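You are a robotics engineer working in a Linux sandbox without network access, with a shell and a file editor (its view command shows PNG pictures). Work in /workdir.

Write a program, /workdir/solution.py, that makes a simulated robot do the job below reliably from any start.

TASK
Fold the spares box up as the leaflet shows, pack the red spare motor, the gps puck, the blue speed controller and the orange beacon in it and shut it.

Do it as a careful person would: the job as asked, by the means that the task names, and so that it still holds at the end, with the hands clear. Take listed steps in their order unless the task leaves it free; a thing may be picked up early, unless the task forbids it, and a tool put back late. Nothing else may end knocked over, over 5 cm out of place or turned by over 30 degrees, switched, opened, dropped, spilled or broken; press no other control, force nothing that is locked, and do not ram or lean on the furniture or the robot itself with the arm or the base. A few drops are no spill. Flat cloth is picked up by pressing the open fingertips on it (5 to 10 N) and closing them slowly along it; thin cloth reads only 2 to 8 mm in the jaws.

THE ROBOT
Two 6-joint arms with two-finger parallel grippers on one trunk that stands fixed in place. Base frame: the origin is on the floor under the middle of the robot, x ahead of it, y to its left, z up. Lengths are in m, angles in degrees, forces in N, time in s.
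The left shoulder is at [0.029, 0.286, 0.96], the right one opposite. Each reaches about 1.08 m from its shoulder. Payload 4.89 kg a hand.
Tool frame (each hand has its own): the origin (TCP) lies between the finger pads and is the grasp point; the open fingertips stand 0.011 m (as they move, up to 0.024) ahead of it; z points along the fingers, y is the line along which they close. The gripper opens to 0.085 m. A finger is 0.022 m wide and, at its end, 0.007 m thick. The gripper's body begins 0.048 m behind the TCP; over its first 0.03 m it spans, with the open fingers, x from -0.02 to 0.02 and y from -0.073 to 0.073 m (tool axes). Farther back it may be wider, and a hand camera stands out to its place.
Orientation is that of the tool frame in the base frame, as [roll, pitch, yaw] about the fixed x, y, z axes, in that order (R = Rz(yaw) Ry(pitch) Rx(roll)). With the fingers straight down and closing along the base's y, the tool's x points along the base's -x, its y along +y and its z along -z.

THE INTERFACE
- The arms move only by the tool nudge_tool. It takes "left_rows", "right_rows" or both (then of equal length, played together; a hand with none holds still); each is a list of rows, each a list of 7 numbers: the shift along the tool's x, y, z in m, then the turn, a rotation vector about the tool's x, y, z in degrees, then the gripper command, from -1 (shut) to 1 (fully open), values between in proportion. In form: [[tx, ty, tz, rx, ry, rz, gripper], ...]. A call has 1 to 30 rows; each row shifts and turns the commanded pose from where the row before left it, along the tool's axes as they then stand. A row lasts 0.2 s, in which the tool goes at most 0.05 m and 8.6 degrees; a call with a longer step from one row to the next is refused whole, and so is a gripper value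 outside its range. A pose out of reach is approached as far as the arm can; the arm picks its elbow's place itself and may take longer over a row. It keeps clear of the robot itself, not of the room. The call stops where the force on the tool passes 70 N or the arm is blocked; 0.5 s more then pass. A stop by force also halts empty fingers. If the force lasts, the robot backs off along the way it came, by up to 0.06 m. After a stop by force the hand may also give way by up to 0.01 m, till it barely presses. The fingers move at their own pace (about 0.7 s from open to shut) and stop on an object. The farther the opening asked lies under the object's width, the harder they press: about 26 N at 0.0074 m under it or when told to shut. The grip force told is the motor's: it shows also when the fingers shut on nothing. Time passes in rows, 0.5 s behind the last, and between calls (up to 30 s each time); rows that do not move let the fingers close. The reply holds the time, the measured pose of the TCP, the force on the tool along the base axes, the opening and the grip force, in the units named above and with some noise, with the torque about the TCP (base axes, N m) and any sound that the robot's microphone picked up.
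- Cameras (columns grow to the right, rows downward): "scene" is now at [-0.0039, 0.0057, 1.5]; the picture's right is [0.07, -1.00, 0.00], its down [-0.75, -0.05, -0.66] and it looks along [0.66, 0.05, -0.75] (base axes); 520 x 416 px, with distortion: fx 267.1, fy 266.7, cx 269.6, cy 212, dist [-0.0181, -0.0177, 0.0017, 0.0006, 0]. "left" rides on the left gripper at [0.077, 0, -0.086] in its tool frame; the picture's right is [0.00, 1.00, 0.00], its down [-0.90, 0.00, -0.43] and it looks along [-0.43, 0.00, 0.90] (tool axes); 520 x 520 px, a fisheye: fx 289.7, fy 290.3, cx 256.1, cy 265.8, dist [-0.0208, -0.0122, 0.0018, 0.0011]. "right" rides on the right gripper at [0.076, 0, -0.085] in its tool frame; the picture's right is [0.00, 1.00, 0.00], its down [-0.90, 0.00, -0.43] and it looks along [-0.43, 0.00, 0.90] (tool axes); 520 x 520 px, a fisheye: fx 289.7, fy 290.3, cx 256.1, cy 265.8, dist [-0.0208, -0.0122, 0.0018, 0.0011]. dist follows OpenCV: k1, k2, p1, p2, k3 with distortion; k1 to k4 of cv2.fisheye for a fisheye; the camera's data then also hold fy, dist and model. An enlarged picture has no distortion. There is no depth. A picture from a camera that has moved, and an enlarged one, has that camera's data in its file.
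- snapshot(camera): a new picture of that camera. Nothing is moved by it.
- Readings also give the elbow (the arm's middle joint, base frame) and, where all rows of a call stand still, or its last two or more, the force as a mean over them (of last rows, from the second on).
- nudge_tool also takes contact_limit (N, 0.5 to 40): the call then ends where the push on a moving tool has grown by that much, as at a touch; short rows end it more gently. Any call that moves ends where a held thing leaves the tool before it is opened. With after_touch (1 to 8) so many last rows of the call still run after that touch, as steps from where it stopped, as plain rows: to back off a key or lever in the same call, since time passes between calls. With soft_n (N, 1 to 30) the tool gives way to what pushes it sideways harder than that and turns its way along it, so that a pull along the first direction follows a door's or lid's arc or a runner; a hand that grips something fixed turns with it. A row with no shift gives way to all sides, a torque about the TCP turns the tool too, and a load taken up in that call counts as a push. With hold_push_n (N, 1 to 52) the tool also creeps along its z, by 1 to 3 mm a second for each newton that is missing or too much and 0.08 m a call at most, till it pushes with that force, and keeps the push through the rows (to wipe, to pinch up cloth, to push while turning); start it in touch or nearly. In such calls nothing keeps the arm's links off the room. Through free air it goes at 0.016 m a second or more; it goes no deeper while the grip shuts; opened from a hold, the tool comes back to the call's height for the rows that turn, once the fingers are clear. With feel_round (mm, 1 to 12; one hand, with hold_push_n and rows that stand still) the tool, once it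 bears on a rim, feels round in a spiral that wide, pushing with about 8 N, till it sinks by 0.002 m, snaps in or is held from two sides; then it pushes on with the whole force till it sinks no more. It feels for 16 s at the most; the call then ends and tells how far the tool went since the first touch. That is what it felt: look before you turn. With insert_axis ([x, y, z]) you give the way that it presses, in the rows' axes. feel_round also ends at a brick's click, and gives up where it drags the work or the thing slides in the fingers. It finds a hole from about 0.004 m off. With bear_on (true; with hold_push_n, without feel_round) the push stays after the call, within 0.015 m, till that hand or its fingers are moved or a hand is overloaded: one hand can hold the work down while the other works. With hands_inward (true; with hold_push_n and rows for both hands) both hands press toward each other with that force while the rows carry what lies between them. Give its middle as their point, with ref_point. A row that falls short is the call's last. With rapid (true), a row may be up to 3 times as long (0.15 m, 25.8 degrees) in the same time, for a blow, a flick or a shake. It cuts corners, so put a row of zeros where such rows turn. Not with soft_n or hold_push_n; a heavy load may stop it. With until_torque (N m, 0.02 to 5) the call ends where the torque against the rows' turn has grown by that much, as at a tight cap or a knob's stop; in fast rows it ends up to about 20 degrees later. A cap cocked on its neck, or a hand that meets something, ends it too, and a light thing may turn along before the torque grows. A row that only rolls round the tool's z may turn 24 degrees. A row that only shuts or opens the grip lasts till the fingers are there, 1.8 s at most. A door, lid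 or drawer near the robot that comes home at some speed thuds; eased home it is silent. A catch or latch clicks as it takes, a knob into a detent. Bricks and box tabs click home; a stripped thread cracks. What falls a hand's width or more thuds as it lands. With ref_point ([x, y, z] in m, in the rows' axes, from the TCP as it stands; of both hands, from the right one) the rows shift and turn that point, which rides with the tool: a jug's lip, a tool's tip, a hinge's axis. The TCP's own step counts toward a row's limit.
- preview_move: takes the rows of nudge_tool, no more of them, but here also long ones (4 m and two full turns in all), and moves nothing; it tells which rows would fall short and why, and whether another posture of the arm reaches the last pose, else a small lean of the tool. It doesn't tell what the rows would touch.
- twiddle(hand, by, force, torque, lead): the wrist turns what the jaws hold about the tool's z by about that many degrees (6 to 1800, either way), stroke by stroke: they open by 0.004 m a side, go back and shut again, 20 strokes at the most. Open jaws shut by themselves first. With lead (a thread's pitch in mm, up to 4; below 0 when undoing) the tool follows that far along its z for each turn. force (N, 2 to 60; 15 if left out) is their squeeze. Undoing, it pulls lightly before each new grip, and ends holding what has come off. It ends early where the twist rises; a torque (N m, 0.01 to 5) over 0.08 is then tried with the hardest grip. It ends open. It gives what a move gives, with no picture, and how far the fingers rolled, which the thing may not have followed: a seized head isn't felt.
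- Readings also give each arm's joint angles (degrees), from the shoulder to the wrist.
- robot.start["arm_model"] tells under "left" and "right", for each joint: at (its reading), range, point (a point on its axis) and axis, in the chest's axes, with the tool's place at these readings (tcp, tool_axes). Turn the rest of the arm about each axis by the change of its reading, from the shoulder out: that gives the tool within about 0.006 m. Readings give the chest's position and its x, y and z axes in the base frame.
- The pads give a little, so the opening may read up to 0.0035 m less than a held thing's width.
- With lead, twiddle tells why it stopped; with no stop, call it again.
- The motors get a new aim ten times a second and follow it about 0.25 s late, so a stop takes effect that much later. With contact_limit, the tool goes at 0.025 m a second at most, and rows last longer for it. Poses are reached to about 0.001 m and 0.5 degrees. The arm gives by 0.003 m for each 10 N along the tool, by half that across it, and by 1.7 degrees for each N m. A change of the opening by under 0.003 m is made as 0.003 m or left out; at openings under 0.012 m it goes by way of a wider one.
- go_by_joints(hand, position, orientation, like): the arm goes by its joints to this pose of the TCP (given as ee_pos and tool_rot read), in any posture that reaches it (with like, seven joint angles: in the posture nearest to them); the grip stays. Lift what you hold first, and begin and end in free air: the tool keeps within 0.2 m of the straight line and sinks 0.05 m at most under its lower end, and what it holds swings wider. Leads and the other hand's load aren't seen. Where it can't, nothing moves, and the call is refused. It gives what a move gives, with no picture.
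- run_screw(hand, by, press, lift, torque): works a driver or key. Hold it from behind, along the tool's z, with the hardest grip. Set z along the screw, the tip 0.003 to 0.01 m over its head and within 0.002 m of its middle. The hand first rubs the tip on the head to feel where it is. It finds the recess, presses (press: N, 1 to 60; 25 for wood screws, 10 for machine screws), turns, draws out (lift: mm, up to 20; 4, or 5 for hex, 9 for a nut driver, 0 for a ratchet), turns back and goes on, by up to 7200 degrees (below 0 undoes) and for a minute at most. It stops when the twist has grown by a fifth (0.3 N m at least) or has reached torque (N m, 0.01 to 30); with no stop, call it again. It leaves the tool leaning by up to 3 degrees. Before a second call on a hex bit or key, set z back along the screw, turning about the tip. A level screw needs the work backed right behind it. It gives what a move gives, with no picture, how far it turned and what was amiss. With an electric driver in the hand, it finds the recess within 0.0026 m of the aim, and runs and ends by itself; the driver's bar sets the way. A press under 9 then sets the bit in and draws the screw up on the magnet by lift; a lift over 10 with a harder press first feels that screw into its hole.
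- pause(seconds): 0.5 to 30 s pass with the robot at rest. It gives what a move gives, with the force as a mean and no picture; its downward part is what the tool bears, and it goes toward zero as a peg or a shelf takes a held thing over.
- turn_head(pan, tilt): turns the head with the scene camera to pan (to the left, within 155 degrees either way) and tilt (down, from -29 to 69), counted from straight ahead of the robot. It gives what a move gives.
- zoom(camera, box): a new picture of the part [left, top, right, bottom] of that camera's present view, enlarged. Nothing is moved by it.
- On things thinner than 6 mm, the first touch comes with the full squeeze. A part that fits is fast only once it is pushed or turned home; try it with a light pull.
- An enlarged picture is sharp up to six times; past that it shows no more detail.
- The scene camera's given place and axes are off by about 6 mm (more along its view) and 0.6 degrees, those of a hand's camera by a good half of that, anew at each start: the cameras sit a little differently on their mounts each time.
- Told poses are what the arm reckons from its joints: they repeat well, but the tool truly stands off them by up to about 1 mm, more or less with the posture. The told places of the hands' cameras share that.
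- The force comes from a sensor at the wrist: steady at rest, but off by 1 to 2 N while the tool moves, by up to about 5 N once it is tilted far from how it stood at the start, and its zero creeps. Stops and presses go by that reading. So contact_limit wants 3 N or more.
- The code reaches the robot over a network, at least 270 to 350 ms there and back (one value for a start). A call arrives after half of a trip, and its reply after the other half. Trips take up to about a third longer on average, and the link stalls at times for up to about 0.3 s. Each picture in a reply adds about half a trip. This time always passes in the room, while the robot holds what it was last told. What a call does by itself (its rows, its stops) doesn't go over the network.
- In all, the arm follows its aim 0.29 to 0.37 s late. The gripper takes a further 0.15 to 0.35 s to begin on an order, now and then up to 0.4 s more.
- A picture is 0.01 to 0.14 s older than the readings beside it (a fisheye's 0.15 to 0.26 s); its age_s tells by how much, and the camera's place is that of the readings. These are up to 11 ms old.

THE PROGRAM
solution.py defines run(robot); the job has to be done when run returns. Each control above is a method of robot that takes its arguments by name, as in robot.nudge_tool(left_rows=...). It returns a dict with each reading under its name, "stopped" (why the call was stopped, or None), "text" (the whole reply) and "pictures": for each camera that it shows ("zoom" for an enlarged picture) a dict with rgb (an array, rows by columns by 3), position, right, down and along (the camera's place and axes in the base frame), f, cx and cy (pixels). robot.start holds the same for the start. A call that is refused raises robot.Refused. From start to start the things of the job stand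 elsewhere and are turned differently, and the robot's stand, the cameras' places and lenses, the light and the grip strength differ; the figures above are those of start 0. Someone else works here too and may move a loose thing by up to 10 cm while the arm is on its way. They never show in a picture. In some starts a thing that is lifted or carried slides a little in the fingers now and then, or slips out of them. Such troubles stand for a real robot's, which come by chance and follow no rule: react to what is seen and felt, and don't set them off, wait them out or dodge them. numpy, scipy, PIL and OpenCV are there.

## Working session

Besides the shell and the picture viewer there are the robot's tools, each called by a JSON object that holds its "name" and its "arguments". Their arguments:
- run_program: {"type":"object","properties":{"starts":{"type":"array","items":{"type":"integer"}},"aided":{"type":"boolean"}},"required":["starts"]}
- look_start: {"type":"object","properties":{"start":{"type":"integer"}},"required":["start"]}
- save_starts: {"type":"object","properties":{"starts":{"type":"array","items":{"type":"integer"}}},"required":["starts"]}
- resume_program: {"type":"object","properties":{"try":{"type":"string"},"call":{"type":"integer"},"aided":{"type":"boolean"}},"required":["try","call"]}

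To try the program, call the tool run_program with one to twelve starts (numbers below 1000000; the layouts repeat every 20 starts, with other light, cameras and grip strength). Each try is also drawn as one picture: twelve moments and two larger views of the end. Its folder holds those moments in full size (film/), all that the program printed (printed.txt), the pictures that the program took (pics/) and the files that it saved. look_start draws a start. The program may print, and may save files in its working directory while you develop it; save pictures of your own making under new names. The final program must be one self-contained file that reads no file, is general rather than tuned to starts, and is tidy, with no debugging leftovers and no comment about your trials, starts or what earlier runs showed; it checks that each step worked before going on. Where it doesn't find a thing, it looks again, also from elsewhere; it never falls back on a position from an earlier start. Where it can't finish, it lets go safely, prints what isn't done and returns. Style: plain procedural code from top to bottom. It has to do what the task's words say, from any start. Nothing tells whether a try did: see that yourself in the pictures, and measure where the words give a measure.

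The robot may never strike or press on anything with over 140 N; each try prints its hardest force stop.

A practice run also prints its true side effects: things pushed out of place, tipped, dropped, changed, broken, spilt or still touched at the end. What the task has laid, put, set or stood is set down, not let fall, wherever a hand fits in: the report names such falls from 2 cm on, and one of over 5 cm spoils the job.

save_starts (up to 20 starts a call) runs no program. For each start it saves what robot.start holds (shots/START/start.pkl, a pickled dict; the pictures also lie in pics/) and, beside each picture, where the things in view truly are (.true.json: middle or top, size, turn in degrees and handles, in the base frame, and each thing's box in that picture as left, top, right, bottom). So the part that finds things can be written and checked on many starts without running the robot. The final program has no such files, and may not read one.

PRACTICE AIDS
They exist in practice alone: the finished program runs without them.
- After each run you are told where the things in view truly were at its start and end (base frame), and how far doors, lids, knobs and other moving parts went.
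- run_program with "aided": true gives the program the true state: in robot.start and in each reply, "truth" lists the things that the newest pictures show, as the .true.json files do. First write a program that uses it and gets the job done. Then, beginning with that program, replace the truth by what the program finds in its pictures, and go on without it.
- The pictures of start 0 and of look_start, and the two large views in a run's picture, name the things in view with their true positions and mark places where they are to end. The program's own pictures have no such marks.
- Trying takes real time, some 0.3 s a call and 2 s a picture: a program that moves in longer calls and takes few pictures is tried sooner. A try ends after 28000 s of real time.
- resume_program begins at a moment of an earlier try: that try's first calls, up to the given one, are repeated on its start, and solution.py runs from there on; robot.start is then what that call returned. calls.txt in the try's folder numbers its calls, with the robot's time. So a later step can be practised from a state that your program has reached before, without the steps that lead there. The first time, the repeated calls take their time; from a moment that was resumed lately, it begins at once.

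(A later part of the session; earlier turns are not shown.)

```bash
cd /workdir && cat src/f_fold.py src/g_main.py; cat dev/wrap.py; cat dev/s.py
```

```text
# ---------------------------------------------------------------- folding

SIDES = {1: '+', -1: '-'}
EARS = {-1: 'front ear', 1: 'back ear'}


def hover(x, y, R, width):
    """The pose from which a holding hand comes down on the card at that point."""
    return at((x, y, 12), R, low_edge(R), width)


def meet_edge(hand, pose_at, length, direction, newtons):
    """Sets a fingertip on the table and against an edge; returns its height and its distance from the crease."""
    rest(hand)
    zero = force(hand)
    table = touch_down(hand, 13)
    move({hand: pose_at(0, length - 1, table)}, step=3, still=3)
    return table, length - 1 - push_until(hand, direction, newtons, zero)


def fold_flap(name, hand, azimuth, length, middle, camera, peak, holder, hold_pose, height):
    """Lifts a panel by friction on its edge, bends it to the peak angle and holds it there to set."""
    outward = np.array([*unit(azimuth), 0])
    leading = (-11 * np.sign(np.cos(np.radians(azimuth - camera))), 0, 0)

    def pose_at(angle, r, z=1.5, off=0.0):
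        c, s = unit(angle)
        return at(np.array([*middle, z + r * s - off * c]) + outward * (r * c + off * s), upright(camera), leading)

    approach({holder: hold_pose, hand: pose_at(0, length + 6, 8)}, height)
    hold_down(holder, 42)
    if BOX[name] < 8:
        table, r = meet_edge(hand, pose_at, length, -outward, 13)
    else:
        table, r = 3, length - 4
    lift = [pose_at(a, r, table) for a in (4, 9, 15, 22, 30, 38, 46)]
    over = [pose_at(a, length - 8, off=1.5) for a in np.linspace(70, peak, 10)]
    move({hand: lift + [pose_at(54, r - 1.5), pose_at(62, r - 2.5, off=1)] + over})
    call('pause', seconds=7)
    move({hand: [pose_at(a, length - 6, off=1.5) for a in np.linspace(peak, 45, 7)] + [pose_at(40, length + 15)]})
    BOX[name] = 0.56 * peak


def fold_side(sx):
    hand, holder = (ROLE['front'], ROLE['rear'])[::sx]
    azimuth, peak = 90 - 90 * sx, 152 if BOX['side' + SIDES[sx]] < 60 else 160
    hold = hover(-40 * sx, 0, leaning(azimuth + 180, 30, 0), OPEN)
    fold_flap('side' + SIDES[sx], hand, azimuth, 48, (91.5 * sx, 0), 0, peak, holder, hold, 110)


def fold_ears(sy):
    """Sweeps the ears at one end of the standing sides inward, while the other hand holds the box."""
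    hand, holder = (ROLE['rear'], ROLE['front'])[::sy]
    ears, peak = {sx: EARS[sy] + a for sx, a in SIDES.items()}, 155
    sides = [sx for sx in ears if BOX[ears[sx]] < 70] or list(ears)

    def pose_at(sx, angle):
        """The finger pushes low and then rises, or the side would tip in and the ear dig into the floor."""
        c, s = unit(angle)
        off = 1.5 + max(11 * abs(c) + 6.5 * abs(s), 7.5 * abs(c) + 13 * abs(s))
        height, tilt = np.interp(angle, (35, 120), (9, 24)), np.interp(angle, (70, 120), (9, 0))
        return at((sx * (91.5 - 38 * s + off * c), sy * (73.2 + 38 * c + off * s), height), leaning(90 - 90 * sx, tilt, 0))

    hold = hover(0, -115 * sy, leaning(-90 * sy, 15, -90 * sy), OPEN)
    approach({holder: hold, hand: raised(pose_at(sides[0], -40), 110)}, 110)
    hold_down(holder, 35)
    for sx in sides:
        travel({hand: pose_at(sx, -40)}, 100)
        move({hand: [pose_at(sx, a) for a in np.linspace(-25, peak, 19)]}, step=12)
        call('pause', seconds=4)
        move({hand: [pose_at(sx, a) for a in np.linspace(peak, 120, 3)] + [raised(pose_at(sx, 70), 52)]}, step=20)
        BOX[ears[sx]] = 88.0


def fold_front():
    """Raises the front wall, rolls the inner wall over the ears and presses its tabs home."""
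    hand, holder = ROLE['front'], ROLE['rear']

    def pose_at(angle, r, z, tilt=0):
        c, s = unit(angle)
        return at((0, -76.6 - r * c, z + r * s), leaning(-90, tilt, -90), (-11, 0, 0))

    approach({holder: hover(0, 28, leaning(90, 25, 90), OPEN), hand: pose_at(0, 110, 8)}, 110)
    hold_down(holder, 40)
    table, r = meet_edge(hand, pose_at, 102, np.array([0, 1, 0]), 12)
    arc = [(a, r, 0) for a in (2, 4, 7, 10, 14, 18, 23, 28)]
    arc += [(34, r, -4), (40, r, -8), (45, r - 1, -12), (50, r - 3, -15), (56, r - 7, -15), (62, r - 11, -10),
            (67, 87, -9), (72, 87, -8), (78, 87, -6), (84, 87, -5), (90, 87, -2), (96, 87, 0), (101, 86, 0), (107, 85, 0)]
    move({hand: [pose_at(a, r, table, tilt) for a, r, tilt in arc]})
    for y, z in ((-40, 73), (-31, 60), (-27, 50), (-25, 40), (-24, 30), (-26, 22)):
        move({hand: at((0, y, z), upright(-90), (-11, 0, 0))}, step=6, still=1)
    for y, z in ((-50, 14), (-54, 11), (-60, 10), (-66, 10), (-71, 11), (-76, 12), (-81, 12), (-86, 12)):
        move({hand: at((0, y, z), leaning(-90, -3, -90), (11, 0, 0))}, step=3, angle=3, still=2)
    move({hand: [at((0, -50, z), upright(-90), (11, 0, 0)) for z in (20, 70)]}, step=15)
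    BOX.update({'front': 90.0, 'top': 85.0, 'inner': 95.0})
    BOX.update({name + a: 90.0 for name in ('side', 'front ear') for a in '+-'})


def press_tabs():
    """Presses on the double wall, so that its tabs sit in their slots."""
    hand = ROLE['front']
    approach({hand: at((0, -73, 62), upright(-90))}, 110)
    touch_down(hand, 16)
    move({hand: shifted(hand, (0, 0, -9))}, step=2, still=2)
    BOX.update(top=88.0, inner=91.0)


def fold_back():
    """Holds the back wall on the table and swings the tray up about its crease."""
    hand, holder = ROLE['front'], ROLE['rear']

    def pose_at(angle, r):
        c, s = unit(angle)
        return at((0, 76.6 - r * c + 6.5 * s, 1.5 + r * s + 6.5 * c), leaning(-90, 10 - angle / 9, -90), (-11, 0, 0))

    approach({holder: hover(0, 108, leaning(90, 40, 90), SHUT), hand: pose_at(0, 165)}, 110)
    hold_down(holder, 30)
    rest(hand)
    zero = force(hand)
    move({hand: pose_at(0, 154)}, step=3, still=3)
    r = 154 - push_until(hand, np.array([0, 1, 0]), 11, zero)
    move({hand: [pose_at(a, r) for a in (2, 5, 9, 14, 20, 26, 32, 38, 44, 50, 56, 62, 68, 74, 79, 84, 88)]})
    call('pause', seconds=5)
    move({hand: [pose_at(a, r) for a in (82, 75, 68, 60, 54)]}, still=2)
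    move({hand: [pose_at(54, r + 10), pose_at(54, r + 40)]}, still=2)
    BOX['floor'] = 39.0


def fold_wing(sx):
    hand, holder = (ROLE['front'], ROLE['rear'])[::sx]
    x, tilt = (-33, 35) if sx > 0 else (65, 30)
    azimuth = 90 - 90 * sx
    hold = hover(x, 205, leaning(azimuth + 180, tilt, 0), 55)
    fold_flap('wing' + SIDES[sx], hand, azimuth, 40, (87 * sx, 211), 0, 172, holder, hold, 190)


def fold_lid_flap():
    """The flap is bent only a little past square, since its spring is what keeps the lid shut."""
    hold = hover(0, 140, leaning(-90, 10, -90), 55)
    fold_flap('flap', ROLE['rear'], 90, 39.3, (0, 268.7), 90, 100, ROLE['front'], hold, 190)


def slant(angle):
    return np.array([0, *unit(angle)])


def lower_tray():
    """Lifts the lid by its flap, which lets the tilted tray down onto the table."""
    hand, bend = ROLE['rear'], BOX['flap'] + 2

    def pose_at(angle, out, width):
        point = np.array([0, 76.6, 1.5]) + 192.1 * slant(angle) + out * slant(angle + bend)
        return at(point, leaning(90, 90 - angle - bend, 0), width=width)

    approach({hand: pose_at(0, 50, 28), ROLE['front']: at((0, -200, 200), upright(-90))}, 190)
    move({hand: pose_at(0, 17, 28)}, step=20)
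    try:
        move({hand: pose_at(0, 17, SHUT)}, still=5)
        move({hand: [pose_at(a, 17, SHUT) for a in (4, 8, 12, 16, 20, 25, 30, 35, 40, 44, 48)]})
    finally:
        move({hand: shifted(hand, (0, 0, 0), 28)}, still=4)
    move({hand: pose_at(48, 70, 28)}, step=20)
    BOX.update(back=BOX['floor'] + 2, floor=0.0)


def shut_lid():
    """One hand raises the lid while the other steadies the box; that one then tucks the flap in."""
    front, rear = ROLE['front'], ROLE['rear']
    width, hinge = 46, np.array([0, 78, 50.5])

    def behind_lid(back, lid, r, tilt):
        off = 1.5 + 11 * abs(np.sin(np.radians(tilt + back + lid)))
        point = np.array([0, 76.6, 1.5]) + 49 * slant(back) + r * slant(back + lid) + off * slant(back + lid - 90)
        return at(point, leaning(90, tilt, 90))

    def astride(gape, bend, gap_over_lid=0):
        """One finger on the flap and the other over the lid."""
        c, s = unit(bend)
        tilt = np.degrees(np.arcsin((23 * s - 1.5 * c + 1.5 + gap_over_lid) / width)) - gape
        point = hinge + 143 * slant(180 - gape) + 23 * slant(180 - gape + bend) + 1.5 * slant(90 - gape + bend)
        return at(point, leaning(-90, tilt, 0), (0, width / 2, 0), width)

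    def on_lid(gape, tilt, from_edge=24):
        point = hinge + (143 - from_edge) * slant(180 - gape) + 1.5 * slant(90 - gape)
        return at(point, leaning(-90, tilt, 0), (0, -width / 2, 0), width)

    def behind_wall(y, z):
        return at((0, y, z), leaning(90, 10, 90), (-11, 0, 0))

    approach({front: at((0, -77.5, 62), leaning(-90, 40, -90), (-4, 0, 0)), rear: at((0, 290, 70), leaning(90, 30, 90))}, 270)
    touch_down(front, 18)
    move({front: shifted(front, (0, 0, -2.5))}, step=3, still=1)
    rise = [(25, 0, 116, 30), (35, 0, 114, 30), (45, 0, 112, 30), (55, 0, 107, 30), (65, 0, 100, 27), (75, 0, 92, 24),
            (85, 0, 85, 21), (88, 3, 82, 20), (89, 9, 80, 20), (90, 16, 77, 20), (90, 24, 75, 22), (90, 32, 73, 24),
            (90, 40, 72, 26), (90, 46, 72, 30), (90, 52, 72, 34), (90, 57, 72, 38), (90, 62, 72, 40), (90, 66, 72, 40)]
    move({rear: [behind_lid(*stage) for stage in rise]}, step=25, still=1)
    move({front: [shifted(front, by) for by in ((0, -12, 8), (0, -50, 25), (0, -60, 80))]})
    move({front: swing(front, AIM[front], on_lid(42, 0, 5))}, step=49, angle=8.5)
    move({front: [on_lid(29, -3, 20), astride(25, 42), astride(22, 42)]}, step=8, still=2)
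    move({rear: [shifted(rear, (0, 12, 16))] + [behind_wall(y, z) for y, z in ((95, 90), (92, 40), (85, 40), (79, 40))]},
         step=20, still=2)
    bends = ((50, 0), (58, 0), (66, 1), (74, 2), (82, 3), (90, 3), (98, 3), (106, 3))
    move({front: [astride(22, bend, over) for bend, over in bends]}, angle=5, still=2)
    move({front: [astride(gape, 106, over) for gape, over in ((20, 3), (18, 3), (16, 3), (14, 2), (12, 0))]}, still=2)
    move({front: [on_lid(12, 19, 38), on_lid(12, 20, 30), on_lid(11, 18)]}, angle=5, still=2)
    move({front: [on_lid(8, 12), on_lid(5, 8), on_lid(2, 5), on_lid(0, 5), on_lid(-0.7, 5)]}, angle=5)
    call('pause', seconds=8)
    move({front: [shifted(front, (0, 0, z)) for z in (3, 6, 10, 20, 40)]})
    move({rear: [shifted(rear, (0, y, 0)) for y in (3, 6, 10, 20, 40)]})
    BOX.update(back=88.0, lid=91.0, flap=90.0)


# ---------------------------------------------------------------- packing

SLOTS = {'red spare motor': (38, 35), 'gps puck': (-28, 30),
         'blue speed controller': (38, -24), 'orange beacon': (-28, -28)}


def is_packed(spare):
    """Whether the spare lies on the box's floor, clear of where the lid's wings and flap come down."""
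    x, y = local(BOX, surface(spare, 'corners')[0][:, 0]).T
    return np.abs(x).max() < 78 and y.min() > -59 and y.max() < 70


def free_slot(spare, camera, width):
    """The spare's own place in the box, or else the nearest one that has room for it and the fingers."""
    depth = max(spare['size']) if width < np.mean(spare['size']) else min(spare['size'])
    grid = plan_grid((0, 3), (58 - width / 2, 58 - depth / 2), 2, 0).reshape(-1, 3)
    spots = (origin(BOX) + grid @ axes(BOX).T)[:, :2]
    room = np.minimum(room_for_gripper(spots, camera, width + 12, 3, zones_but(spare)),
                      gap(spots, zones_but(spare)) - radius(spare))
    return spots[np.argmax(20 * np.minimum(room, 2) - np.linalg.norm(grid[:, :2] - SLOTS[spare['name']], axis=1))]


def pack(spare):
    zones = OPEN_BOX + zones_but(spare)
    hand, camera, width = pick_up(spare, zones, 230)
    over_box = BOX['yaw'] + 90
    over_box += 180 * (abs(wrap(over_box - (90 if hand == 'left' else -90))) > 90)
    carry(spare, hand, width, (camera, over_box), free_slot(spare, over_box, width), zones)


def look_into_box():
    """Finds every spare, in the box or on the table."""
    stand_back(215)
    pictures = [box_picture(), hand_picture(ROLE['front'])]
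    locate(pictures)
    outside = []
    for spare in SPARES:
        spare['z'] = BOX['z'] + BOX['height']
        if not find_spare(spare, pictures[1], origin(BOX), (90, 75)):
            spare['z'] = BOX['z']
            outside.append(spare)
    if outside:
        find_spares(outside)


# ---------------------------------------------------------------- the job

def insist(what, limits, action, *arguments):
    """Does a step, again if need be, till the named panels are seen to stand between their limits."""
    for attempt in range(4):
        try:
            if attempt and BOX['back'] < 8:
                make_room()
            action(*arguments)
        except Trouble as trouble:
            print(f'While trying to {what}: {trouble}.')
        try:
            survey(list(limits))
            if all(low <= BOX[name] <= high for name, (low, high) in limits.items()):
                return
        except Trouble as trouble:
            print(f'While checking: {trouble}.')
        print(f'It did not work to {what}.')
    raise Trouble(f'could not {what}')


def get_ready():
    for _ in range(4):
        try:
            find_box()
            feel_table()
            calibrate()
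            make_room()
            calibrate()
            return
        except Trouble as trouble:
            print(f'While laying the box ready: {trouble}.')
    raise Trouble('could not lay the box ready')


def fold_tray():
    for sx, a in SIDES.items():
        limits = {'side' + a: (76, 100), 'front ear' + a: (-30, 30), 'back ear' + a: (-30, 30)}
        insist('fold a side up', limits, fold_side, sx)
    for sy, ear in EARS.items():
        limits = {'side+': (60, 100), 'side-': (60, 100), ear + '+': (70, 120), ear + '-': (70, 120)}
        insist(f'turn the {ear}s in', limits, fold_ears, sy)
    insist('fold the front wall', {'front': (82, 98)}, fold_front)
    insist('press the tabs home', {'front': (82, 98)}, press_tabs)


def fold_lid():
    insist('crease the back wall', {'floor': (25, 60)}, fold_back)
    for sx in (-1, 1):
        insist('fold a wing up', {'wing' + SIDES[sx]: (91, 130)}, fold_wing, sx)
    insist("fold the lid's flap", {'flap': (42, 72)}, fold_lid_flap)
    insist('set the tray down', {'floor': (-4, 4), 'back': (25, 60)}, lower_tray)


def pack_spares():
    for _ in range(16):
        try:
            look_into_box()
            waiting = [spare for spare in SPARES if not is_packed(spare)]
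            if not waiting:
                return
            pack(waiting[0])
        except Trouble as trouble:
            print(f'While packing: {trouble}.')
        set_down()
    raise Trouble('could not pack all spares')


def shut_box():
    insist('shut the lid', {'back': (82, 98), 'lid': (84, 100)}, shut_lid)


def run(robot):
    LINK.update(robot=robot, reply=robot.start)
    AIM.update({hand: (*measured(hand), min(opening(hand), OPEN)) for hand in HANDS})
    stages = [('lay the box ready', get_ready), ('fold the tray', fold_tray), ('fold the lid', fold_lid),
              ('pack the spares', pack_spares), ('shut the box', shut_box)]
    try:
        while stages:
            stages[0][1]()
            stages.pop(0)
    except Trouble as trouble:
        print(f'Stopped: {trouble}. Not done: {", ".join(name for name, _ in stages)}.')
    try:
        set_down()
        stand_aside()
    except Trouble as trouble:
        print(f'While drawing back: {trouble}.')


# ======== development only ========
import sys as _sys, pickle as _pickle, traceback as _tb, os as _os, copy as _copy
_LOG=open('log.txt','a'); _N=[0]; _TRUTH={}
def _log(s): _LOG.write('[%d %.0f] %s\n'%(_N[0],LINK['reply']['t'],s)); _LOG.flush()
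_print=print
def print(*a): _print('[%d]'%_N[0],str(a[0])[:150]); _log('PRINT '+str(a[0]))
def _who(k=2):
    f=_sys._getframe(k); out=[]
    while f and len(out)<2:
        if not f.f_code.co_name.startswith(('_','<')): out.append('%s:%d'%(f.f_code.co_name,f.f_lineno))
        f=f.f_back
    return '<'.join(out)
_call=call
def _save():
    try: _pickle.dump(dict(BOX={k:v for k,v in BOX.items() if k!='panels'},SPARES=[{k:v for k,v in s.items() if k!='panels'} for s in SPARES],TABLE=TABLE,MOUNTS=MOUNTS,TC=TABLE_COLOUR,ROLE=ROLE,AIM=AIM,truth=_TRUTH.get('now'),who=_who(3)),open('st_%03d.pkl'%_N[0],'wb'))
    except Exception as e: _log('save %r'%e)
def call(control,**a):
    _N[0]+=1
    r=_call(control,**a)
    if control in ('zoom','snapshot'):
        T=r.get('truth') or []
        if isinstance(T,dict): T=T.get('things',[])
        if _TRUTH.get('n')!=_N[0]-1: _TRUTH['now']={}
        _TRUTH['n']=_N[0]; _TRUTH['now'].update({t['name'].replace('spares box ',''):t for t in T}); _save()
    for l in r['text'].splitlines():
        if l.startswith('heard'): _log(l+' in '+_who())
    return r
_f=lambda v:','.join('%.1f'%x for x in v)
_move=move
def move(ways,*a,**k):
    res='?'
    try:
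        res=_move(ways,*a,**k); return res
    except Trouble as e:
        res='TROUBLE '+str(e)[:200]+' '+' '.join(l for l in LINK['reply']['text'].splitlines() if 'out of reach' in l)[:250]; raise
    finally:
        if 'x' in BOX:
            s=_who()
            for h in HANDS:
                p,R=measured(h); tip=(p+R[:,2]*finger_length(AIM[h][2])-origin(BOX))@axes(BOX)
                if h in ways: s+=' |%s %s e %s F %s w%.0f'%(h[0],_f(tip),_f((p-AIM[h][0])@axes(BOX)),_f(force(h)),opening(h))
                elif np.linalg.norm(force(h))>4: s+=' |%s F %s'%(h[0],_f(force(h)))
            _log(s+(' '+str(res) if res else ''))
def _names():
    near,far=('right','left') if BOX['flip']>0 else ('left','right')
    M={'front':'front wall','top':'wall top','inner':'inner wall','back':'back wall','lid':'lid','flap':'lid flap'}
    for a,w in (('+',near),('-',far)): M.update({'side'+a:w+' side','wing'+a:w+' lid wing','front ear'+a:w+' front ear','back ear'+a:w+' back ear'})
    return M
def _compare(tag):
    T=_TRUTH.get('now') or {}; s='%s at %.0f,%.0f,%.1f z%.1f'%(tag,BOX['x'],BOX['y'],wrap(BOX['yaw']),BOX['z']); M=_names(); P=frames(BOX); D=[]; Q=[]
    tilt=T.get('spares box',{}).get('tilt',0)
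    for n,t in M.items():
        tr=T.get(t,{}).get('now')
        if tr is not None and n=='back': tr-=tilt
        if BOX[n] or (tr and abs(tr)>2): s+=' %s %.0f/%s'%(n.replace(' ear','E'),BOX[n],'?' if tr is None else '%.0f'%tr)
        if t in T and n in ('front','back','side+','side-','lid','flap'):
            part=BOX['panels'][n]; R,p=P[part['parent']]; q=R@part['crease']+p; D.append((q-1000*np.array(T[t]['pivot']))@axes(BOX)); Q.append((q-origin(BOX))@axes(BOX))
    if BOX['floor'] or tilt: s+=' tilt %.0f/%d'%(BOX['floor'],tilt)
    if D: s+=' ERR %s max %.1f'%(_f(np.mean(D,0)[:2]),np.abs(np.array(D)[:,:2]).max())
    _log(s)
def _after(name,fn):
    g=globals()[name]
    def _w(*a,**k):
        r=g(*a,**k); fn(r,*a,**k); return r
    globals()[name]=_w
_after('survey',lambda r,names,*a:_compare('SURVEY %s q%.2f'%(names,r)))
_after('calibrate',lambda r:(_compare('CALIB'),_log(' '.join('%s %s'%(n,_f(m)) for n,m in MOUNTS.items()))))
_after('locate',lambda r,p:_compare('locate') if len(p)==1 else None)
_after('find_table',lambda r,p:_log('TABLE %s'%TABLE))
_after('work_place',lambda r:_log('GOAL %.0f %.0f %s'%(r['x'],r['y'],[s['colour'] for s in in_the_way(r)])))
def _sp(r,s,p,*a):
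    t=(_TRUTH.get('now') or {}).get(s['name'])
    _log('SPARE %s %s %s'%(s['colour'],p['camera'],r)+(' at %.0f,%.0f'%(s['x'],s['y']) if r else '')+(' err %s'%_f([s['x']-1000*t['centre'][0],s['y']-1000*t['centre'][1],wrap(s['yaw']-t['yaw'],180)*(s['size'][0]!=s['size'][1])]) if t and r else '')+(' true %s tilt %s'%(t['centre'],t.get('tilt')) if t else ''))
_after('find_spare',_sp)
_run=run
def run(robot):
    try: _run(robot)
    except Exception: _log(_tb.format_exc()); _print(_tb.format_exc()[-200:])
    _print('end t',LINK['reply']['t'])
#!/usr/bin/env python3
"""short digest of a run's log: surveyed angles (estimate/truth), prints, troubles, large forces"""
import sys,re
for d in sys.argv[1:]:
    d=d if '/' in d else '/workdir/runs/'+d
    out=[]
    for l in open(d+'/log.txt'):
        n=l.split()[0][1:]
        if 'SURVEY' in l:
            names=eval(re.search(r'SURVEY (\[.*?\])',l).group(1)); s=''
            for x in names:
                x={'floor':'tilt'}.get(x,x.replace(' ear','E')); m=re.search(' '+re.escape(x)+r' (\S+)',l[l.index(' q'):]); s+=' %s %s'%(x,m.group(1) if m else '0')
            m=re.search(r'max (\S+)',l); out.append('%s:%s %s%s'%(n,s,re.search(r' (q\S+)',l).group(1),' e'+m.group(1) if m else ''))
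        elif 'PRINT' in l: out.append(n+': '+l[l.index('PRINT')+6:].strip()[:110])
        elif 'heard' in l: out.append(n+': '+l[l.index('heard'):].split(' in ')[0])
        elif 'Error' in l: out.append(l.strip())
        elif 'CALIB' in l: out.append(n+': CAL '+l[l.index('at'):].strip())
    print('==',d.split('/')[-1],' | '.join(out))
```

```bash
cd /workdir && python3 dev/s.py 041_start0 041_start3 041_start4 041_start8 041_start9 | cut -c1-1800; grep -n "fold_front" runs/041_start8/log.txt | head -40
```

```text
== 041_start0 15: CAL at 697,-54,4.1 z739.8 ERR 0.2,1.4 max 2.0 | 66: CAL at 568,-64,-0.2 z739.8 ERR 1.4,1.8 max 3.3 | 84: side+ 87/86 frontE+ -11/-12 backE+ -11/-12 q0.88 e3.0 | 100: side- 87/87 frontE- -12/-13 backE- -13/-13 q0.91 e2.4 | 118: side+ 80/80 side- 82/81 frontE+ 84/90 frontE- 89/88 q0.90 e3.1 | 136: side+ 80/80 side- 83/82 backE+ 88/87 backE- 87/85 q0.87 e3.3 | 165: front 90/90 q0.83 e2.6 | 169: heard: click, click | 174: front 90/89 q0.83 e3.1 | 191: tilt 37/40 q0.68 e2.4 | 211: wing- 102/101 q0.68 e2.1 | 230: wing+ 102/101 q0.67 e2.2 | 248: flap 56/? q0.66 e2.1 | 250: While trying to set the tray down: the box has been moved. | 254: tilt 37/39 back 0/? q0.64 e2.3 | 254: It did not work to set the tray down. | 270: tilt 0/0 back 42/? q0.78 e2.0 | 352: back 107/? lid 78/93 q0.65 e14.4 | 352: It did not work to shut the lid. | 373: back 105/? lid 78/93 q0.68 e12.5 | 373: It did not work to shut the lid. | 394: back 95/? lid 83/93 q0.74 e3.8 | 394: It did not work to shut the lid. | 415: back 107/? lid 78/93 q0.64 e14.5 | 415: It did not work to shut the lid. | 415: Stopped: could not shut the lid. Not done: shut the box.
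== 041_start3 15: CAL at 553,30,-164.3 z740.0 ERR 0.4,0.6 max 0.9 | 54: CAL at 568,40,180.0 z740.0 ERR 0.5,0.6 max 1.1 | 72: side+ 86/86 frontE+ -11/-12 backE+ -11/-12 q0.98 e1.1 | 89: side- 87/86 frontE- -11/-11 backE- -11/-11 q0.98 e1.0 | 107: side+ 80/79 side- 80/80 frontE+ 88/87 frontE- 90/88 q0.98 e1.1 | 125: side+ 81/80 side- 82/81 backE+ 88/88 backE- 87/86 q0.98 e1.0 | 155: front 100/90 q0.81 e1.3 | 155: It did not work to fold the front wall. | 179: heard: click, click | 186: While trying to fold the front wall: the card did not stand against the finger. | 190: front 89/90 q0.96 e1.4 | 199: front 90/89 q0.96 e1.3 | 216: tilt 39/39 q0.96 e1.4 | 235: wing- 103/102 q0.94 e1.3 | 254: wing+ 104/101 q0.96 e1.2 | 272: flap 56/? q0.94 e1.4 | 284: tilt 0/0 back 42/? q0.91 e0.6 | 365: back 87/? lid 95/93 q0.99 e1.0
== 041_start4 15: CAL at 530,23,153.9 z739.7 ERR -2.0,0.9 max 2.4 | 50: CAL at 521,50,179.6 z739.7 ERR -2.0,1.8 max 2.8 | 68: side+ 88/87 frontE+ -15/-15 backE+ -15/-15 q0.97 e3.1 | 87: side- 86/85 frontE- -9/-8 backE- -8/-8 q0.99 e3.2 | 105: side+ 82/81 side- 80/79 frontE+ 84/85 frontE- 92/90 q0.98 e3.8 | 123: side+ 83/82 side- 80/80 backE+ 85/86 backE- 88/88 q0.99 e3.2 | 152: front 90/90 q0.96 e3.3 | 156: heard: click, click | 161: front 100/89 q0.85 e3.9 | 161: It did not work to press the tabs home. | 174: front 100/89 q0.85 e3.4 | 174: It did not work to press the tabs home. | 187: front 97/89 q0.82 e3.4 | 204: tilt 39/39 q0.88 e2.9 | 222: wing- 102/102 q0.88 e2.6 | 241: wing+ 103/101 q0.86 e2.6 | 260: flap 55/? q0.87 e3.0 | 272: tilt -0/0 back 43/? q0.82 e3.3 | 352: back 88/? lid 95/93 q0.84 e3.9
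== 041_start8 15: CAL at 570,117,8.0 z740.1 ERR -0.2,1.4 max 1.9 | 70: CAL at 518,-68,-0.0 z740.1 ERR -0.1,1.8 max 2.2 | 88: side+ 87/86 frontE+ -12/-12 backE+ -12/-12 q0.98 e1.8 | 106: side- 87/86 frontE- -12/-12 backE- -12/-12 q0.99 e1.9 | 124: side+ 81/80 side- 81/80 frontE+ 88/88 frontE- 89/88 q0.99 e2.3 | 142: side+ 82/81 side- 81/80 backE+ 88/86 backE- 89/87 q0.99 e1.8 | 171: front 51/51 q0.83 e2.1 | 171: It did not work to fold the front wall. | 190: While trying to fold the front wall: the card did not stand against the finger. | 194: front 50/51 q0.82 e2.3 | 194: It did not work to fold the front wall. | 213: While trying to fold the front wall: the card did not stand against the finger. | 217: front 50/51 q0.83 e2.5 | 217: It did not work to fold the front wall. | 248: While trying to fold the front wall: the card did not stand against the finger. | 252: front 50/51 q0.82 e2.2 | 252: It did not work to fold the front wall. | 252: Stopped: could not fold the front wall. Not done: fold the tray, fold the lid, pack the spares, shut the box.
== 041_start9 15: CAL at 492,-17,-43.2 z739.9 ERR 0.2,1.4 max 2.1 | 90: CAL at 499,-24,-0.8 z739.9 ERR 0.5,0.9 max 2.7 | 108: side+ 86/85 frontE+ -8/-9 backE+ -8/-9 q0.90 e2.5 | 125: side- 88/86 frontE- -12/-12 backE- -12/-12 q0.92 e1.9 | 143: side+ 80/79 side- 82/80 frontE+ 84/89 frontE- 88/87 q0.90 e2.6 | 161: side+ 80/79 side- 83/82 backE+ 88/87 backE- 87/86 q0.86 e2.0 | 190: front 90/90 q0.73 e2.1 | 194: heard: click, click | 199: front 90/89 q0.74 e2.2 | 215: tilt 36/38 q0.69 e2.8 | 234: wing- 103/102 q0.71 e2.3 | 252: wing+ 103/101 q0.68 e2.3 | 270: flap 56/? q0.68 e3.2 | 282: tilt -1/0 back 40/? q0.77 e4.2 | 344: While trying to shut the lid: the box has been moved. | 348: back 38/? lid 2/0 q0.73 e4.1 | 348: It did not work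 to shut the lid. | 350: While trying to shut the lid: the box has been moved. | 354: back 37/? lid 4/0 q0.72 e4.0 | 354: It did not work to shut the lid. | 375: back 95/? lid 87/92 q0.65 e5.4
125:[145 309] approach:661<fold_front:1025 |l 0.1,18.5,15.7 e 0.1,0.4,-0.9 F -0.6,-0.8,1.0 w85 |r -0.2,-197.4,7.6 e -0.3,0.2,-0.4 F 0.3,0.3,0.3 w0
126:[146 312] hold_down:546<fold_front:1026 |l -0.3,18.4,7.6 e -0.3,0.3,0.0 F -0.3,-0.0,1.9 w85 True
127:[147 314] hold_down:550<fold_front:1026 |l -0.8,17.9,6.6 e -0.8,2.6,11.4 F 2.4,7.3,28.5 w86
128:[148 315] hold_down:551<fold_front:1026 |l -0.9,17.8,6.5 e -0.9,2.5,11.3 F 4.8,7.9,37.5 w86
131:[151 321] meet_edge:959<fold_front:1027 |l F 4.4,7.7,38.5 |r 0.2,-192.5,0.1 e 0.2,-3.6,-0.1 F 0.3,-12.3,1.0 w0
132:[152 327] fold_front:1031<insist:1208 |l F 4.1,6.8,38.5 |r 1.2,-62.8,83.2 e 1.2,-0.2,1.7 F -0.4,-1.3,2.0 w0
133:[153 329] fold_front:1033<insist:1208 |l F 3.9,6.3,38.0 |r 0.8,-51.0,74.7 e 0.8,-0.2,1.7 F -0.2,-0.4,3.6 w0
134:[154 330] fold_front:1033<insist:1208 |l F 3.7,6.2,38.1 |r 1.2,-42.0,62.2 e 1.3,-0.1,2.2 F -0.8,-1.9,4.1 w0
135:[155 332] fold_front:1033<insist:1208 |l F 3.1,6.4,38.2 |r 0.9,-38.8,54.4 e 0.9,-0.7,4.4 F 2.1,-4.3,9.4 w0
136:[156 334] fold_front:1033<insist:1208 |l F 3.1,6.4,38.0 |r 0.9,-35.3,42.9 e 1.0,0.6,2.9 F -0.3,-0.2,5.2 w0
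137:[157 335] fold_front:1033<insist:1208 |l F 3.3,6.1,38.1 |r 1.3,-34.0,32.5 e 1.3,0.9,2.5 F 0.3,1.0,4.1 w0
138:[158 337] fold_front:1033<insist:1208 |l F 3.3,5.9,38.0 |r 1.4,-35.9,23.9 e 1.4,0.9,1.9 F 0.3,1.1,3.3 w0
139:[159 339] fold_front:1035<insist:1208 |l F 2.1,8.7,38.6 |r -0.2,-38.2,19.3 e -0.0,-0.1,5.9 F 1.9,-5.3,13.6 w0
140:[160 341] fold_front:1035<insist:1208 |l F 2.2,8.8,39.6 |r 0.3,-42.2,15.1 e 0.5,0.2,4.7 F 1.6,-3.0,10.2 w0
141:[161 343] fold_front:1035<insist:1208 |l F 2.3,5.7,40.0 |r 0.9,-48.0,11.1 e 1.0,0.8,1.7 F -0.6,1.7,3.8 w0
142:[162 345] fold_front:1035<insist:1208 |l F 2.2,4.2,40.2 |r 1.4,-53.9,9.3 e 1.4,1.0,-0.1 F -0.1,4.0,-0.1 w0
143:[163 346] fold_front:1035<insist:1208 |l F 2.1,4.1,40.1 |r 1.8,-58.5,9.9 e 1.7,1.4,-0.5 F 0.8,3.3,-0.4 w0
144:[164 348] fold_front:1035<insist:1208 |l F 1.7,1.6,39.9 |r 1.5,-61.0,10.9 e 1.4,3.9,-0.5 F -0.0,12.3,-1.0 w0
145:[165 350] fold_front:1035<insist:1208 |l F 1.4,-5.8,39.4 |r 1.4,-63.9,11.7 e 1.4,5.9,0.3 F 0.2,19.6,-0.4 w0
146:[166 352] fold_front:1035<insist:1208 |l F 1.4,-12.9,38.6 |r 1.1,-66.5,11.7 e 1.2,8.3,0.3 F -0.3,26.5,-0.6 w0
147:[167 355] fold_front:1036<insist:1208 |l F 1.7,-11.3,39.2 |r 0.6,-39.1,70.4 e 0.6,-0.2,0.4 F 0.4,0.2,-0.7 w0
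161:[178 373] approach:661<fold_front:1025 |l -0.7,16.9,16.7 e -0.7,-1.1,0.1 F -0.4,-0.7,0.8 w85 |r -0.2,-197.3,7.7 e -0.2,0.3,-0.3 F 0.5,0.0,-0.2 w0
162:[179 376] hold_down:546<fold_front:1026 |l -0.7,17.2,7.7 e -0.7,-0.8,0.0 F 0.1,-1.3,2.2 w85 True
163:[180 378] hold_down:550<fold_front:1026 |l -1.0,16.9,7.0 e -1.0,1.7,11.7 F 3.4,6.3,29.2 w86
164:[181 380] hold_down:551<fold_front:1026 |l -1.1,16.8,6.8 e -1.1,1.6,11.5 F 4.9,7.1,37.6 w86
167:[184 386] meet_edge:959<fold_front:1027 |l F 4.3,6.3,38.8 |r 0.0,-188.5,0.2 e 0.1,0.1,0.3 F 0.4,-1.3,1.4 w0
188:[201 413] approach:661<fold_front:1025 |l 1.1,18.4,18.0 e 1.1,0.4,1.4 F -0.6,-1.2,1.3 w85 |r -0.3,-197.4,8.4 e -0.3,0.1,0.4 F 0.4,-0.2,-0.1 w0
189:[202 416] hold_down:546<fold_front:1026 |l 0.7,18.0,7.4 e 0.7,-0.0,0.0 F -1.0,-0.8,2.0 w85 True
190:[203 418] hold_down:550<fold_front:1026 |l 0.7,17.8,6.8 e 0.7,2.6,11.8 F 2.7,6.5,29.0 w86
191:[204 420] hold_down:551<fold_front:1026 |l 0.6,17.7,6.6 e 0.6,2.5,11.6 F 4.4,7.5,38.2 w86
194:[207 426] meet_edge:959<fold_front:1027 |l F 4.3,7.1,38.7 |r -0.1,-188.2,0.3 e 0.0,0.3,-0.0 F 1.2,-1.5,1.4 w0
230:[236 485] approach:661<fold_front:1025 |l -0.3,18.4,15.6 e -0.3,0.4,-1.0 F -0.4,-0.7,1.0 w85 |r 0.2,-197.6,8.4 e 0.0,0.0,0.4 F 0.2,-0.2,-0.3 w0
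231:[237 488] hold_down:546<fold_front:1026 |l -0.4,18.6,7.7 e -0.4,0.6,0.0 F -0.8,-0.5,2.3 w85 True
232:[238 489] hold_down:550<fold_front:1026 |l -1.1,18.2,6.6 e -1.1,3.0,11.3 F 1.9,6.6,28.8 w86
233:[239 491] hold_down:551<fold_front:1026 |l -1.2,18.1,6.4 e -1.2,2.9,11.1 F 4.3,7.4,37.8 w86
236:[242 497] meet_edge:959<fold_front:1027 |l F 3.8,6.4,38.9 |r 0.8,-188.3,0.2 e 0.6,0.3,0.1 F 0.8,-1.6,1.6 w0
```

```bash
cd /workdir && for s in 11 3 1 5; do echo == $s; grep "fold_front" runs/041_start$s/log.txt | head -26 | cut -c1-200; done
```

```text
== 11
[125 275] approach:661<fold_front:1025 |l -0.2,-197.4,6.9 e -0.3,0.1,-1.1 F -0.2,-0.1,0.8 w0 |r 0.2,17.5,16.7 e 0.2,-0.6,0.1 F -0.9,0.8,0.8 w85
[126 278] hold_down:546<fold_front:1026 |r 0.3,17.8,8.2 e 0.3,-0.3,0.0 F -0.4,0.8,0.9 w85 True
[127 279] hold_down:550<fold_front:1026 |r -0.3,16.9,7.3 e -0.3,1.6,11.5 F 5.0,9.0,27.1 w86
[128 281] hold_down:551<fold_front:1026 |r -0.7,16.4,7.1 e -0.8,1.2,11.3 F 6.1,10.5,37.4 w86
[131 287] meet_edge:959<fold_front:1027 |l 0.4,-191.1,0.1 e 0.3,-2.4,0.1 F 0.0,-8.2,1.9 w0 |r F 4.4,10.0,40.1
[133 294] fold_front:1031<insist:1208 |l 0.6,-62.2,83.4 e 0.6,0.5,2.1 F 0.6,-1.0,2.6 w0 |r F 4.6,7.6,40.0
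[134 296] fold_front:1033<insist:1208 |l 0.6,-51.0,75.7 e 0.7,-0.0,2.7 F -0.4,-0.2,3.3 w0 |r F 4.2,7.7,39.8
[135 298] fold_front:1033<insist:1208 |l 0.6,-42.4,62.7 e 0.6,-0.4,2.7 F -0.6,-3.1,4.6 w0 |r F 4.3,7.4,39.9
[136 300] fold_front:1033<insist:1208 |l 0.5,-38.5,54.7 e 0.6,-0.4,4.7 F 0.3,-4.0,9.9 w0 |r F 4.1,7.8,39.7
[137 301] fold_front:1033<insist:1208 |l 0.1,-35.5,43.3 e 0.2,0.5,3.3 F -0.6,-0.2,5.9 w0 |r F 4.3,7.1,39.7
[138 303] fold_front:1033<insist:1208 |l 0.4,-33.9,33.0 e 0.5,1.1,3.0 F -0.1,0.8,5.3 w0 |r F 4.1,7.0,39.8
[139 305] fold_front:1033<insist:1208 |l 0.8,-35.9,24.8 e 0.9,1.0,2.8 F -0.3,0.9,5.0 w0 |r F 3.6,7.4,39.8
[140 307] fold_front:1035<insist:1208 |l -0.5,-38.3,19.5 e -0.3,-0.2,6.1 F 2.2,-5.2,14.2 w0 |r F 3.6,8.7,39.1
[141 308] fold_front:1035<insist:1208 |l -0.2,-41.9,15.9 e -0.1,0.5,5.5 F -1.1,-3.2,11.2 w0 |r F 3.5,8.2,39.6
[142 310] fold_front:1035<insist:1208 |l 0.0,-47.7,12.1 e 0.0,1.1,2.7 F -1.0,1.5,4.4 w0 |r F 3.2,7.2,39.7
[143 312] fold_front:1035<insist:1208 |l 0.6,-53.6,10.2 e 0.6,1.4,0.8 F -1.7,4.1,-0.1 w0 |r F 3.5,6.4,39.7
[144 314] fold_front:1035<insist:1208 |l 1.0,-58.6,10.7 e 0.9,1.4,0.3 F 0.3,3.7,-0.9 w0 |r F 3.4,6.1,39.6
[145 316] fold_front:1035<insist:1208 |l 0.8,-60.7,10.8 e 0.7,4.2,-0.6 F -0.3,13.0,-3.3 w0 |r F 2.5,2.4,39.2
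[146 318] fold_front:1035<insist:1208 |l 0.9,-63.6,11.1 e 0.8,6.3,-0.3 F -1.4,20.6,-4.3 w0 |r F 2.6,-6.0,37.6
[147 320] fold_front:1035<insist:1208 |l 0.8,-66.2,11.4 e 0.8,8.7,0.0 F -1.9,27.0,-4.6 w0 |r F 3.2,-13.0,38.0
[148 323] fold_front:1036<insist:1208 |l 0.0,-39.4,70.8 e -0.0,-0.4,0.8 F -0.2,-0.1,-0.2 w0 |r F 2.5,-9.8,38.3
[159 341] approach:661<fold_front:1025 |l 1.4,-197.7,7.5 e 1.3,-0.1,-0.5 F -0.2,-0.0,0.3 w0 |r -1.9,17.8,16.5 e -1.8,-0.3,-0.1 F -0.5,0.4,0.3 w85
[160 343] hold_down:546<fold_front:1026 |r -2.2,17.8,8.1 e -2.1,-0.3,0.0 F -1.2,1.1,1.5 w85 True
[161 345] hold_down:550<fold_front:1026 |r -2.2,17.4,7.6 e -2.2,2.1,11.9 F 4.3,8.6,26.7 w86
[162 347] hold_down:551<fold_front:1026 |r -2.5,17.1,7.4 e -2.5,1.8,11.7 F 6.2,10.2,37.2 w86
[165 353] meet_edge:959<fold_front:1027 |l 2.3,-188.4,0.1 e 2.2,0.2,-0.1 F 0.6,-1.1,1.4 w0 |r F 5.4,9.0,39.4
== 3
[128 281] approach:661<fold_front:1025 |l -0.8,-197.0,7.5 e -0.7,0.5,-0.5 F -0.4,0.0,0.4 w0 |r 0.1,17.9,16.5 e 0.1,-0.1,-0.1 F -0.0,-0.4,0.8 w85
[129 283] hold_down:546<fold_front:1026 |r 0.1,18.1,7.9 e 0.1,0.1,0.0 F 0.1,-0.1,1.4 w85 True
[130 285] hold_down:550<fold_front:1026 |r -0.6,17.3,7.1 e -0.6,2.1,11.6 F 3.8,6.9,27.8 w86
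[131 287] hold_down:551<fold_front:1026 |r -0.7,17.2,6.9 e -0.7,2.0,11.4 F 6.7,7.7,37.2 w86
[134 294] meet_edge:959<fold_front:1027 |l -0.1,-191.7,0.1 e -0.0,-2.9,0.2 F 0.9,-9.0,2.3 w0 |r F 6.8,7.7,39.3
[136 301] fold_front:1031<insist:1208 |l -0.3,-62.0,82.8 e -0.1,0.7,1.6 F -0.8,-0.3,2.4 w0 |r F 6.6,7.4,39.3
[137 302] fold_front:1033<insist:1208 |l -0.3,-49.5,74.3 e -0.2,1.4,1.3 F -0.3,-0.3,2.7 w0 |r F 6.4,7.4,39.0
[138 304] fold_front:1033<insist:1208 |l -0.4,-40.6,62.1 e -0.1,1.3,2.1 F -1.5,0.0,3.1 w0 |r F 5.8,7.0,39.2
[139 306] fold_front:1033<insist:1208 |l -0.8,-37.0,53.0 e -0.5,1.0,3.0 F -0.3,-1.3,6.3 w0 |r F 5.5,6.8,39.1
[140 308] fold_front:1033<insist:1208 |l -1.0,-35.8,47.2 e -0.7,0.3,7.2 F 0.7,-3.2,15.8 w0 |r F 4.8,6.9,38.7
[141 309] fold_front:1033<insist:1208 |l -0.9,-33.4,33.0 e -0.7,1.6,3.0 F -1.4,0.8,6.0 w0 |r F 5.5,6.6,38.9
[142 311] fold_front:1033<insist:1208 |l -0.5,-35.2,24.8 e -0.3,1.6,2.8 F -0.6,1.7,5.6 w0 |r F 5.0,6.6,38.8
[143 313] fold_front:1035<insist:1208 |l -1.8,-37.2,20.2 e -1.5,0.9,6.8 F 0.7,-4.1,14.9 w0 |r F 4.8,8.5,38.5
[144 314] fold_front:1035<insist:1208 |l -1.3,-41.1,15.6 e -1.0,1.1,5.2 F -0.2,-2.4,11.7 w0 |r F 4.8,7.6,38.8
[145 316] fold_front:1035<insist:1208 |l -1.0,-44.8,12.9 e -0.8,3.7,3.5 F -1.2,6.9,7.7 w0 |r F 4.9,6.5,39.0
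[146 318] fold_front:1035<insist:1208 |l -1.1,-47.9,12.7 e -0.8,6.6,3.3 F -1.8,17.4,6.5 w0 |r F 2.8,0.6,38.4
[147 320] fold_front:1035<insist:1208 |l -0.9,-50.5,12.8 e -0.7,8.8,2.4 F -2.3,23.2,2.9 w0 |r F 3.1,-6.9,37.7
[148 322] fold_front:1035<insist:1208 |l -0.8,-56.2,13.6 e -0.6,8.2,2.2 F -2.6,21.8,2.6 w0 |r F 3.3,-10.0,38.0
[149 324] fold_front:1035<insist:1208 |l -0.6,-60.3,14.0 e -0.4,9.0,2.6 F -0.9,23.7,3.9 w0 |r F 3.6,-10.9,38.0
[150 326] fold_front:1035<insist:1208 |l -0.4,-66.2,14.1 e -0.2,8.2,2.7 F -0.5,21.6,4.7 w0 |r F 3.4,-12.3,38.0
[151 328] fold_front:1036<insist:1208 |l -0.2,-38.6,70.6 e -0.1,0.3,0.6 F -0.2,0.0,0.2 w0 |r F 2.9,-9.1,39.4
[174 368] approach:661<fold_front:1025 |l -1.2,-197.4,9.2 e -1.1,0.2,1.2 F -0.2,0.4,0.9 w0 |r -2.4,18.5,17.4 e -2.4,0.5,0.8 F 0.1,-0.1,1.4 w85
[175 371] hold_down:546<fold_front:1026 |r -2.6,18.6,8.0 e -2.6,0.5,0.0 F 0.3,-0.6,2.2 w85 True
[176 372] hold_down:550<fold_front:1026 |r -2.8,18.3,7.1 e -2.8,3.0,11.5 F 6.3,6.2,28.9 w86
[177 374] hold_down:551<fold_front:1026 |r -3.0,18.1,7.0 e -3.0,2.8,11.4 F 6.0,6.8,37.8 w86
[180 381] meet_edge:959<fold_front:1027 |l -1.2,-188.4,-0.1 e -1.1,0.2,-0.2 F 0.1,-0.5,2.4 w0 |r F 5.4,6.1,39.8
== 1
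[134 282] approach:661<fold_front:1025 |l 0.1,17.7,16.3 e 0.0,-0.4,-0.3 F 1.3,0.4,-0.2 w85 |r -0.2,-197.6,7.9 e -0.2,0.0,-0.1 F -0.7,-0.2,0.4 w0
[135 284] hold_down:546<fold_front:1026 |l 0.2,17.8,7.7 e 0.1,-0.3,0.0 F 0.9,1.6,1.2 w85 True
[136 286] hold_down:550<fold_front:1026 |l -0.3,17.6,6.7 e -0.3,2.4,11.4 F 5.2,8.0,27.6 w86
[137 288] hold_down:551<fold_front:1026 |l -0.5,17.5,6.5 e -0.5,2.3,11.2 F 7.6,9.2,37.9 w86
[140 295] meet_edge:959<fold_front:1027 |l F 7.4,8.8,41.3 |r -0.0,-191.8,0.0 e 0.0,-3.0,0.1 F -0.2,-8.0,1.9 w0
[142 302] fold_front:1031<insist:1208 |l F 6.5,8.4,40.9 |r 0.6,-62.7,81.8 e 0.8,0.0,0.6 F -0.0,-1.5,2.1 w0
[143 304] fold_front:1033<insist:1208 |l F 6.8,7.9,41.3 |r 0.6,-51.0,74.7 e 0.8,0.0,1.7 F 1.0,-0.6,3.5 w0
[144 306] fold_front:1033<insist:1208 |l F 6.1,7.9,41.3 |r 0.3,-41.4,62.3 e 0.4,0.6,2.3 F -1.7,-0.1,4.1 w0
[145 307] fold_front:1033<insist:1208 |l F 5.8,7.7,41.0 |r 0.3,-37.4,52.7 e 0.4,0.6,2.7 F -0.9,0.1,5.7 w0
[146 309] fold_front:1033<insist:1208 |l F 5.6,7.4,40.4 |r 0.3,-36.5,44.9 e 0.4,-0.4,4.9 F -0.4,-2.5,9.7 w0
[147 310] fold_front:1033<insist:1208 |l F 4.6,8.7,40.8 |r 0.1,-34.4,32.2 e 0.2,0.6,2.2 F -0.8,0.5,4.0 w0
[148 312] fold_front:1033<insist:1208 |l F 5.1,8.9,40.4 |r 0.1,-35.9,25.3 e 0.2,1.0,3.3 F -0.6,1.3,6.3 w0
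[149 314] fold_front:1035<insist:1208 |l F 4.7,10.0,40.0 |r -1.0,-38.0,20.4 e -0.8,0.1,7.0 F 1.0,-4.6,15.1 w0
[150 316] fold_front:1035<insist:1208 |l F 4.8,9.6,40.5 |r -0.9,-41.7,16.4 e -0.7,0.6,6.0 F -0.2,-2.7,12.5 w0
[151 318] fold_front:1035<insist:1208 |l F 4.6,8.7,40.5 |r -0.2,-45.5,14.5 e -0.1,3.1,5.1 F -2.0,7.2,9.0 w0
[152 320] fold_front:1035<insist:1208 |l F 3.2,3.4,39.7 |r -0.2,-48.0,14.5 e -0.0,6.6,5.1 F -1.0,17.2,8.4 w0
[153 321] fold_front:1035<insist:1208 |l F 3.0,-4.7,39.6 |r -0.2,-50.6,14.6 e -0.1,8.8,4.2 F -1.4,23.4,5.9 w0
[154 323] fold_front:1035<insist:1208 |l F 3.0,-11.5,38.8 |r -0.1,-56.9,15.3 e 0.1,7.6,3.9 F -0.9,25.3,4.6 w0
[155 325] fold_front:1035<insist:1208 |l F 3.4,-11.9,38.7 |r -0.3,-60.3,15.6 e -0.1,9.1,4.2 F -0.9,26.5,5.9 w0
[156 327] fold_front:1035<insist:1208 |l F 3.3,-12.8,38.2 |r 0.1,-66.8,15.1 e 0.3,7.7,3.7 F -1.1,22.8,6.1 w0
[157 329] fold_front:1036<insist:1208 |l F 3.0,-9.1,38.1 |r 0.9,-39.2,70.4 e 1.1,-0.2,0.4 F -0.1,-0.2,-0.2 w0
== 5
[116 248] approach:661<fold_front:1025 |l -0.7,-197.6,7.3 e -0.7,0.1,-0.7 F 0.0,0.3,0.0 w0 |r 0.4,18.0,15.5 e 0.4,-0.1,-1.1 F -0.6,0.0,0.8 w85
[117 251] hold_down:546<fold_front:1026 |r 0.5,18.0,8.1 e 0.5,-0.1,0.0 F -0.8,-0.1,1.2 w85 True
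[118 252] hold_down:550<fold_front:1026 |r -0.0,17.6,7.0 e -0.0,2.3,11.3 F 5.0,7.6,28.9 w86
[119 254] hold_down:551<fold_front:1026 |r -0.1,17.5,6.9 e -0.1,2.2,11.2 F 4.8,8.3,38.1 w86
[122 260] meet_edge:959<fold_front:1027 |l 0.6,-191.0,0.2 e 0.6,-2.2,0.3 F 0.8,-6.3,2.1 w0 |r F 4.5,7.9,40.6
[124 267] fold_front:1031<insist:1208 |l 1.0,-62.3,82.1 e 1.1,0.5,0.9 F -0.7,-1.1,2.5 w0 |r F 3.7,7.2,40.2
[125 269] fold_front:1033<insist:1208 |l 1.7,-50.2,74.3 e 1.6,0.9,1.3 F -0.1,-0.9,3.0 w0 |r F 3.9,7.0,40.6
[126 270] fold_front:1033<insist:1208 |l 1.6,-41.3,61.3 e 1.6,0.7,1.3 F 1.2,0.4,3.6 w0 |r F 3.6,6.9,40.6
[127 272] fold_front:1033<insist:1208 |l 1.5,-36.9,52.3 e 1.5,1.2,2.3 F 1.8,0.2,5.5 w0 |r F 3.5,7.0,40.2
[128 274] fold_front:1033<insist:1208 |l 1.3,-35.9,42.5 e 1.3,0.3,2.5 F 1.0,-0.8,6.0 w0 |r F 3.6,7.1,40.1
[129 275] fold_front:1033<insist:1208 |l 1.7,-33.8,32.4 e 1.8,1.3,2.4 F -0.9,0.9,5.4 w0 |r F 3.3,6.5,39.8
[130 277] fold_front:1033<insist:1208 |l 1.1,-35.4,25.1 e 1.1,1.5,3.1 F -1.1,0.6,6.1 w0 |r F 3.4,6.5,40.3
[131 279] fold_front:1035<insist:1208 |l -0.3,-37.6,19.7 e 0.1,0.4,6.3 F 0.9,-4.7,15.4 w0 |r F 4.2,9.2,38.8
[132 280] fold_front:1035<insist:1208 |l 0.2,-41.1,15.8 e 0.6,1.0,5.4 F 0.0,-2.7,12.7 w0 |r F 3.9,8.2,39.2
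[133 282] fold_front:1035<insist:1208 |l -0.1,-45.1,14.5 e 0.2,3.4,5.1 F -2.0,8.2,9.2 w0 |r F 3.3,6.0,39.9
[134 284] fold_front:1035<insist:1208 |l -0.1,-47.1,14.5 e 0.2,7.3,5.1 F -0.5,19.6,8.2 w0 |r F 1.2,0.3,39.0
[135 286] fold_front:1035<insist:1208 |l -0.0,-50.1,14.6 e 0.2,9.2,4.2 F -0.7,27.2,8.1 w0 |r F 0.8,-7.9,38.1
[136 288] fold_front:1035<insist:1208 |l -0.0,-55.9,15.3 e 0.2,8.5,3.9 F -2.2,26.6,5.2 w0 |r F 2.2,-14.2,37.6
[137 289] fold_front:1035<insist:1208 |l 0.1,-59.6,15.8 e 0.3,9.8,4.4 F -1.3,27.8,6.7 w0 |r F 2.9,-13.9,39.9
[138 291] fold_front:1035<insist:1208 |l 0.1,-66.6,15.0 e 0.3,7.9,3.6 F -0.7,23.3,5.1 w0 |r F 2.4,-15.0,39.6
[139 294] fold_front:1036<insist:1208 |l 1.3,-39.4,70.0 e 1.4,-0.3,-0.0 F -0.5,0.1,-0.9 w0 |r F 2.3,-11.0,39.7
```

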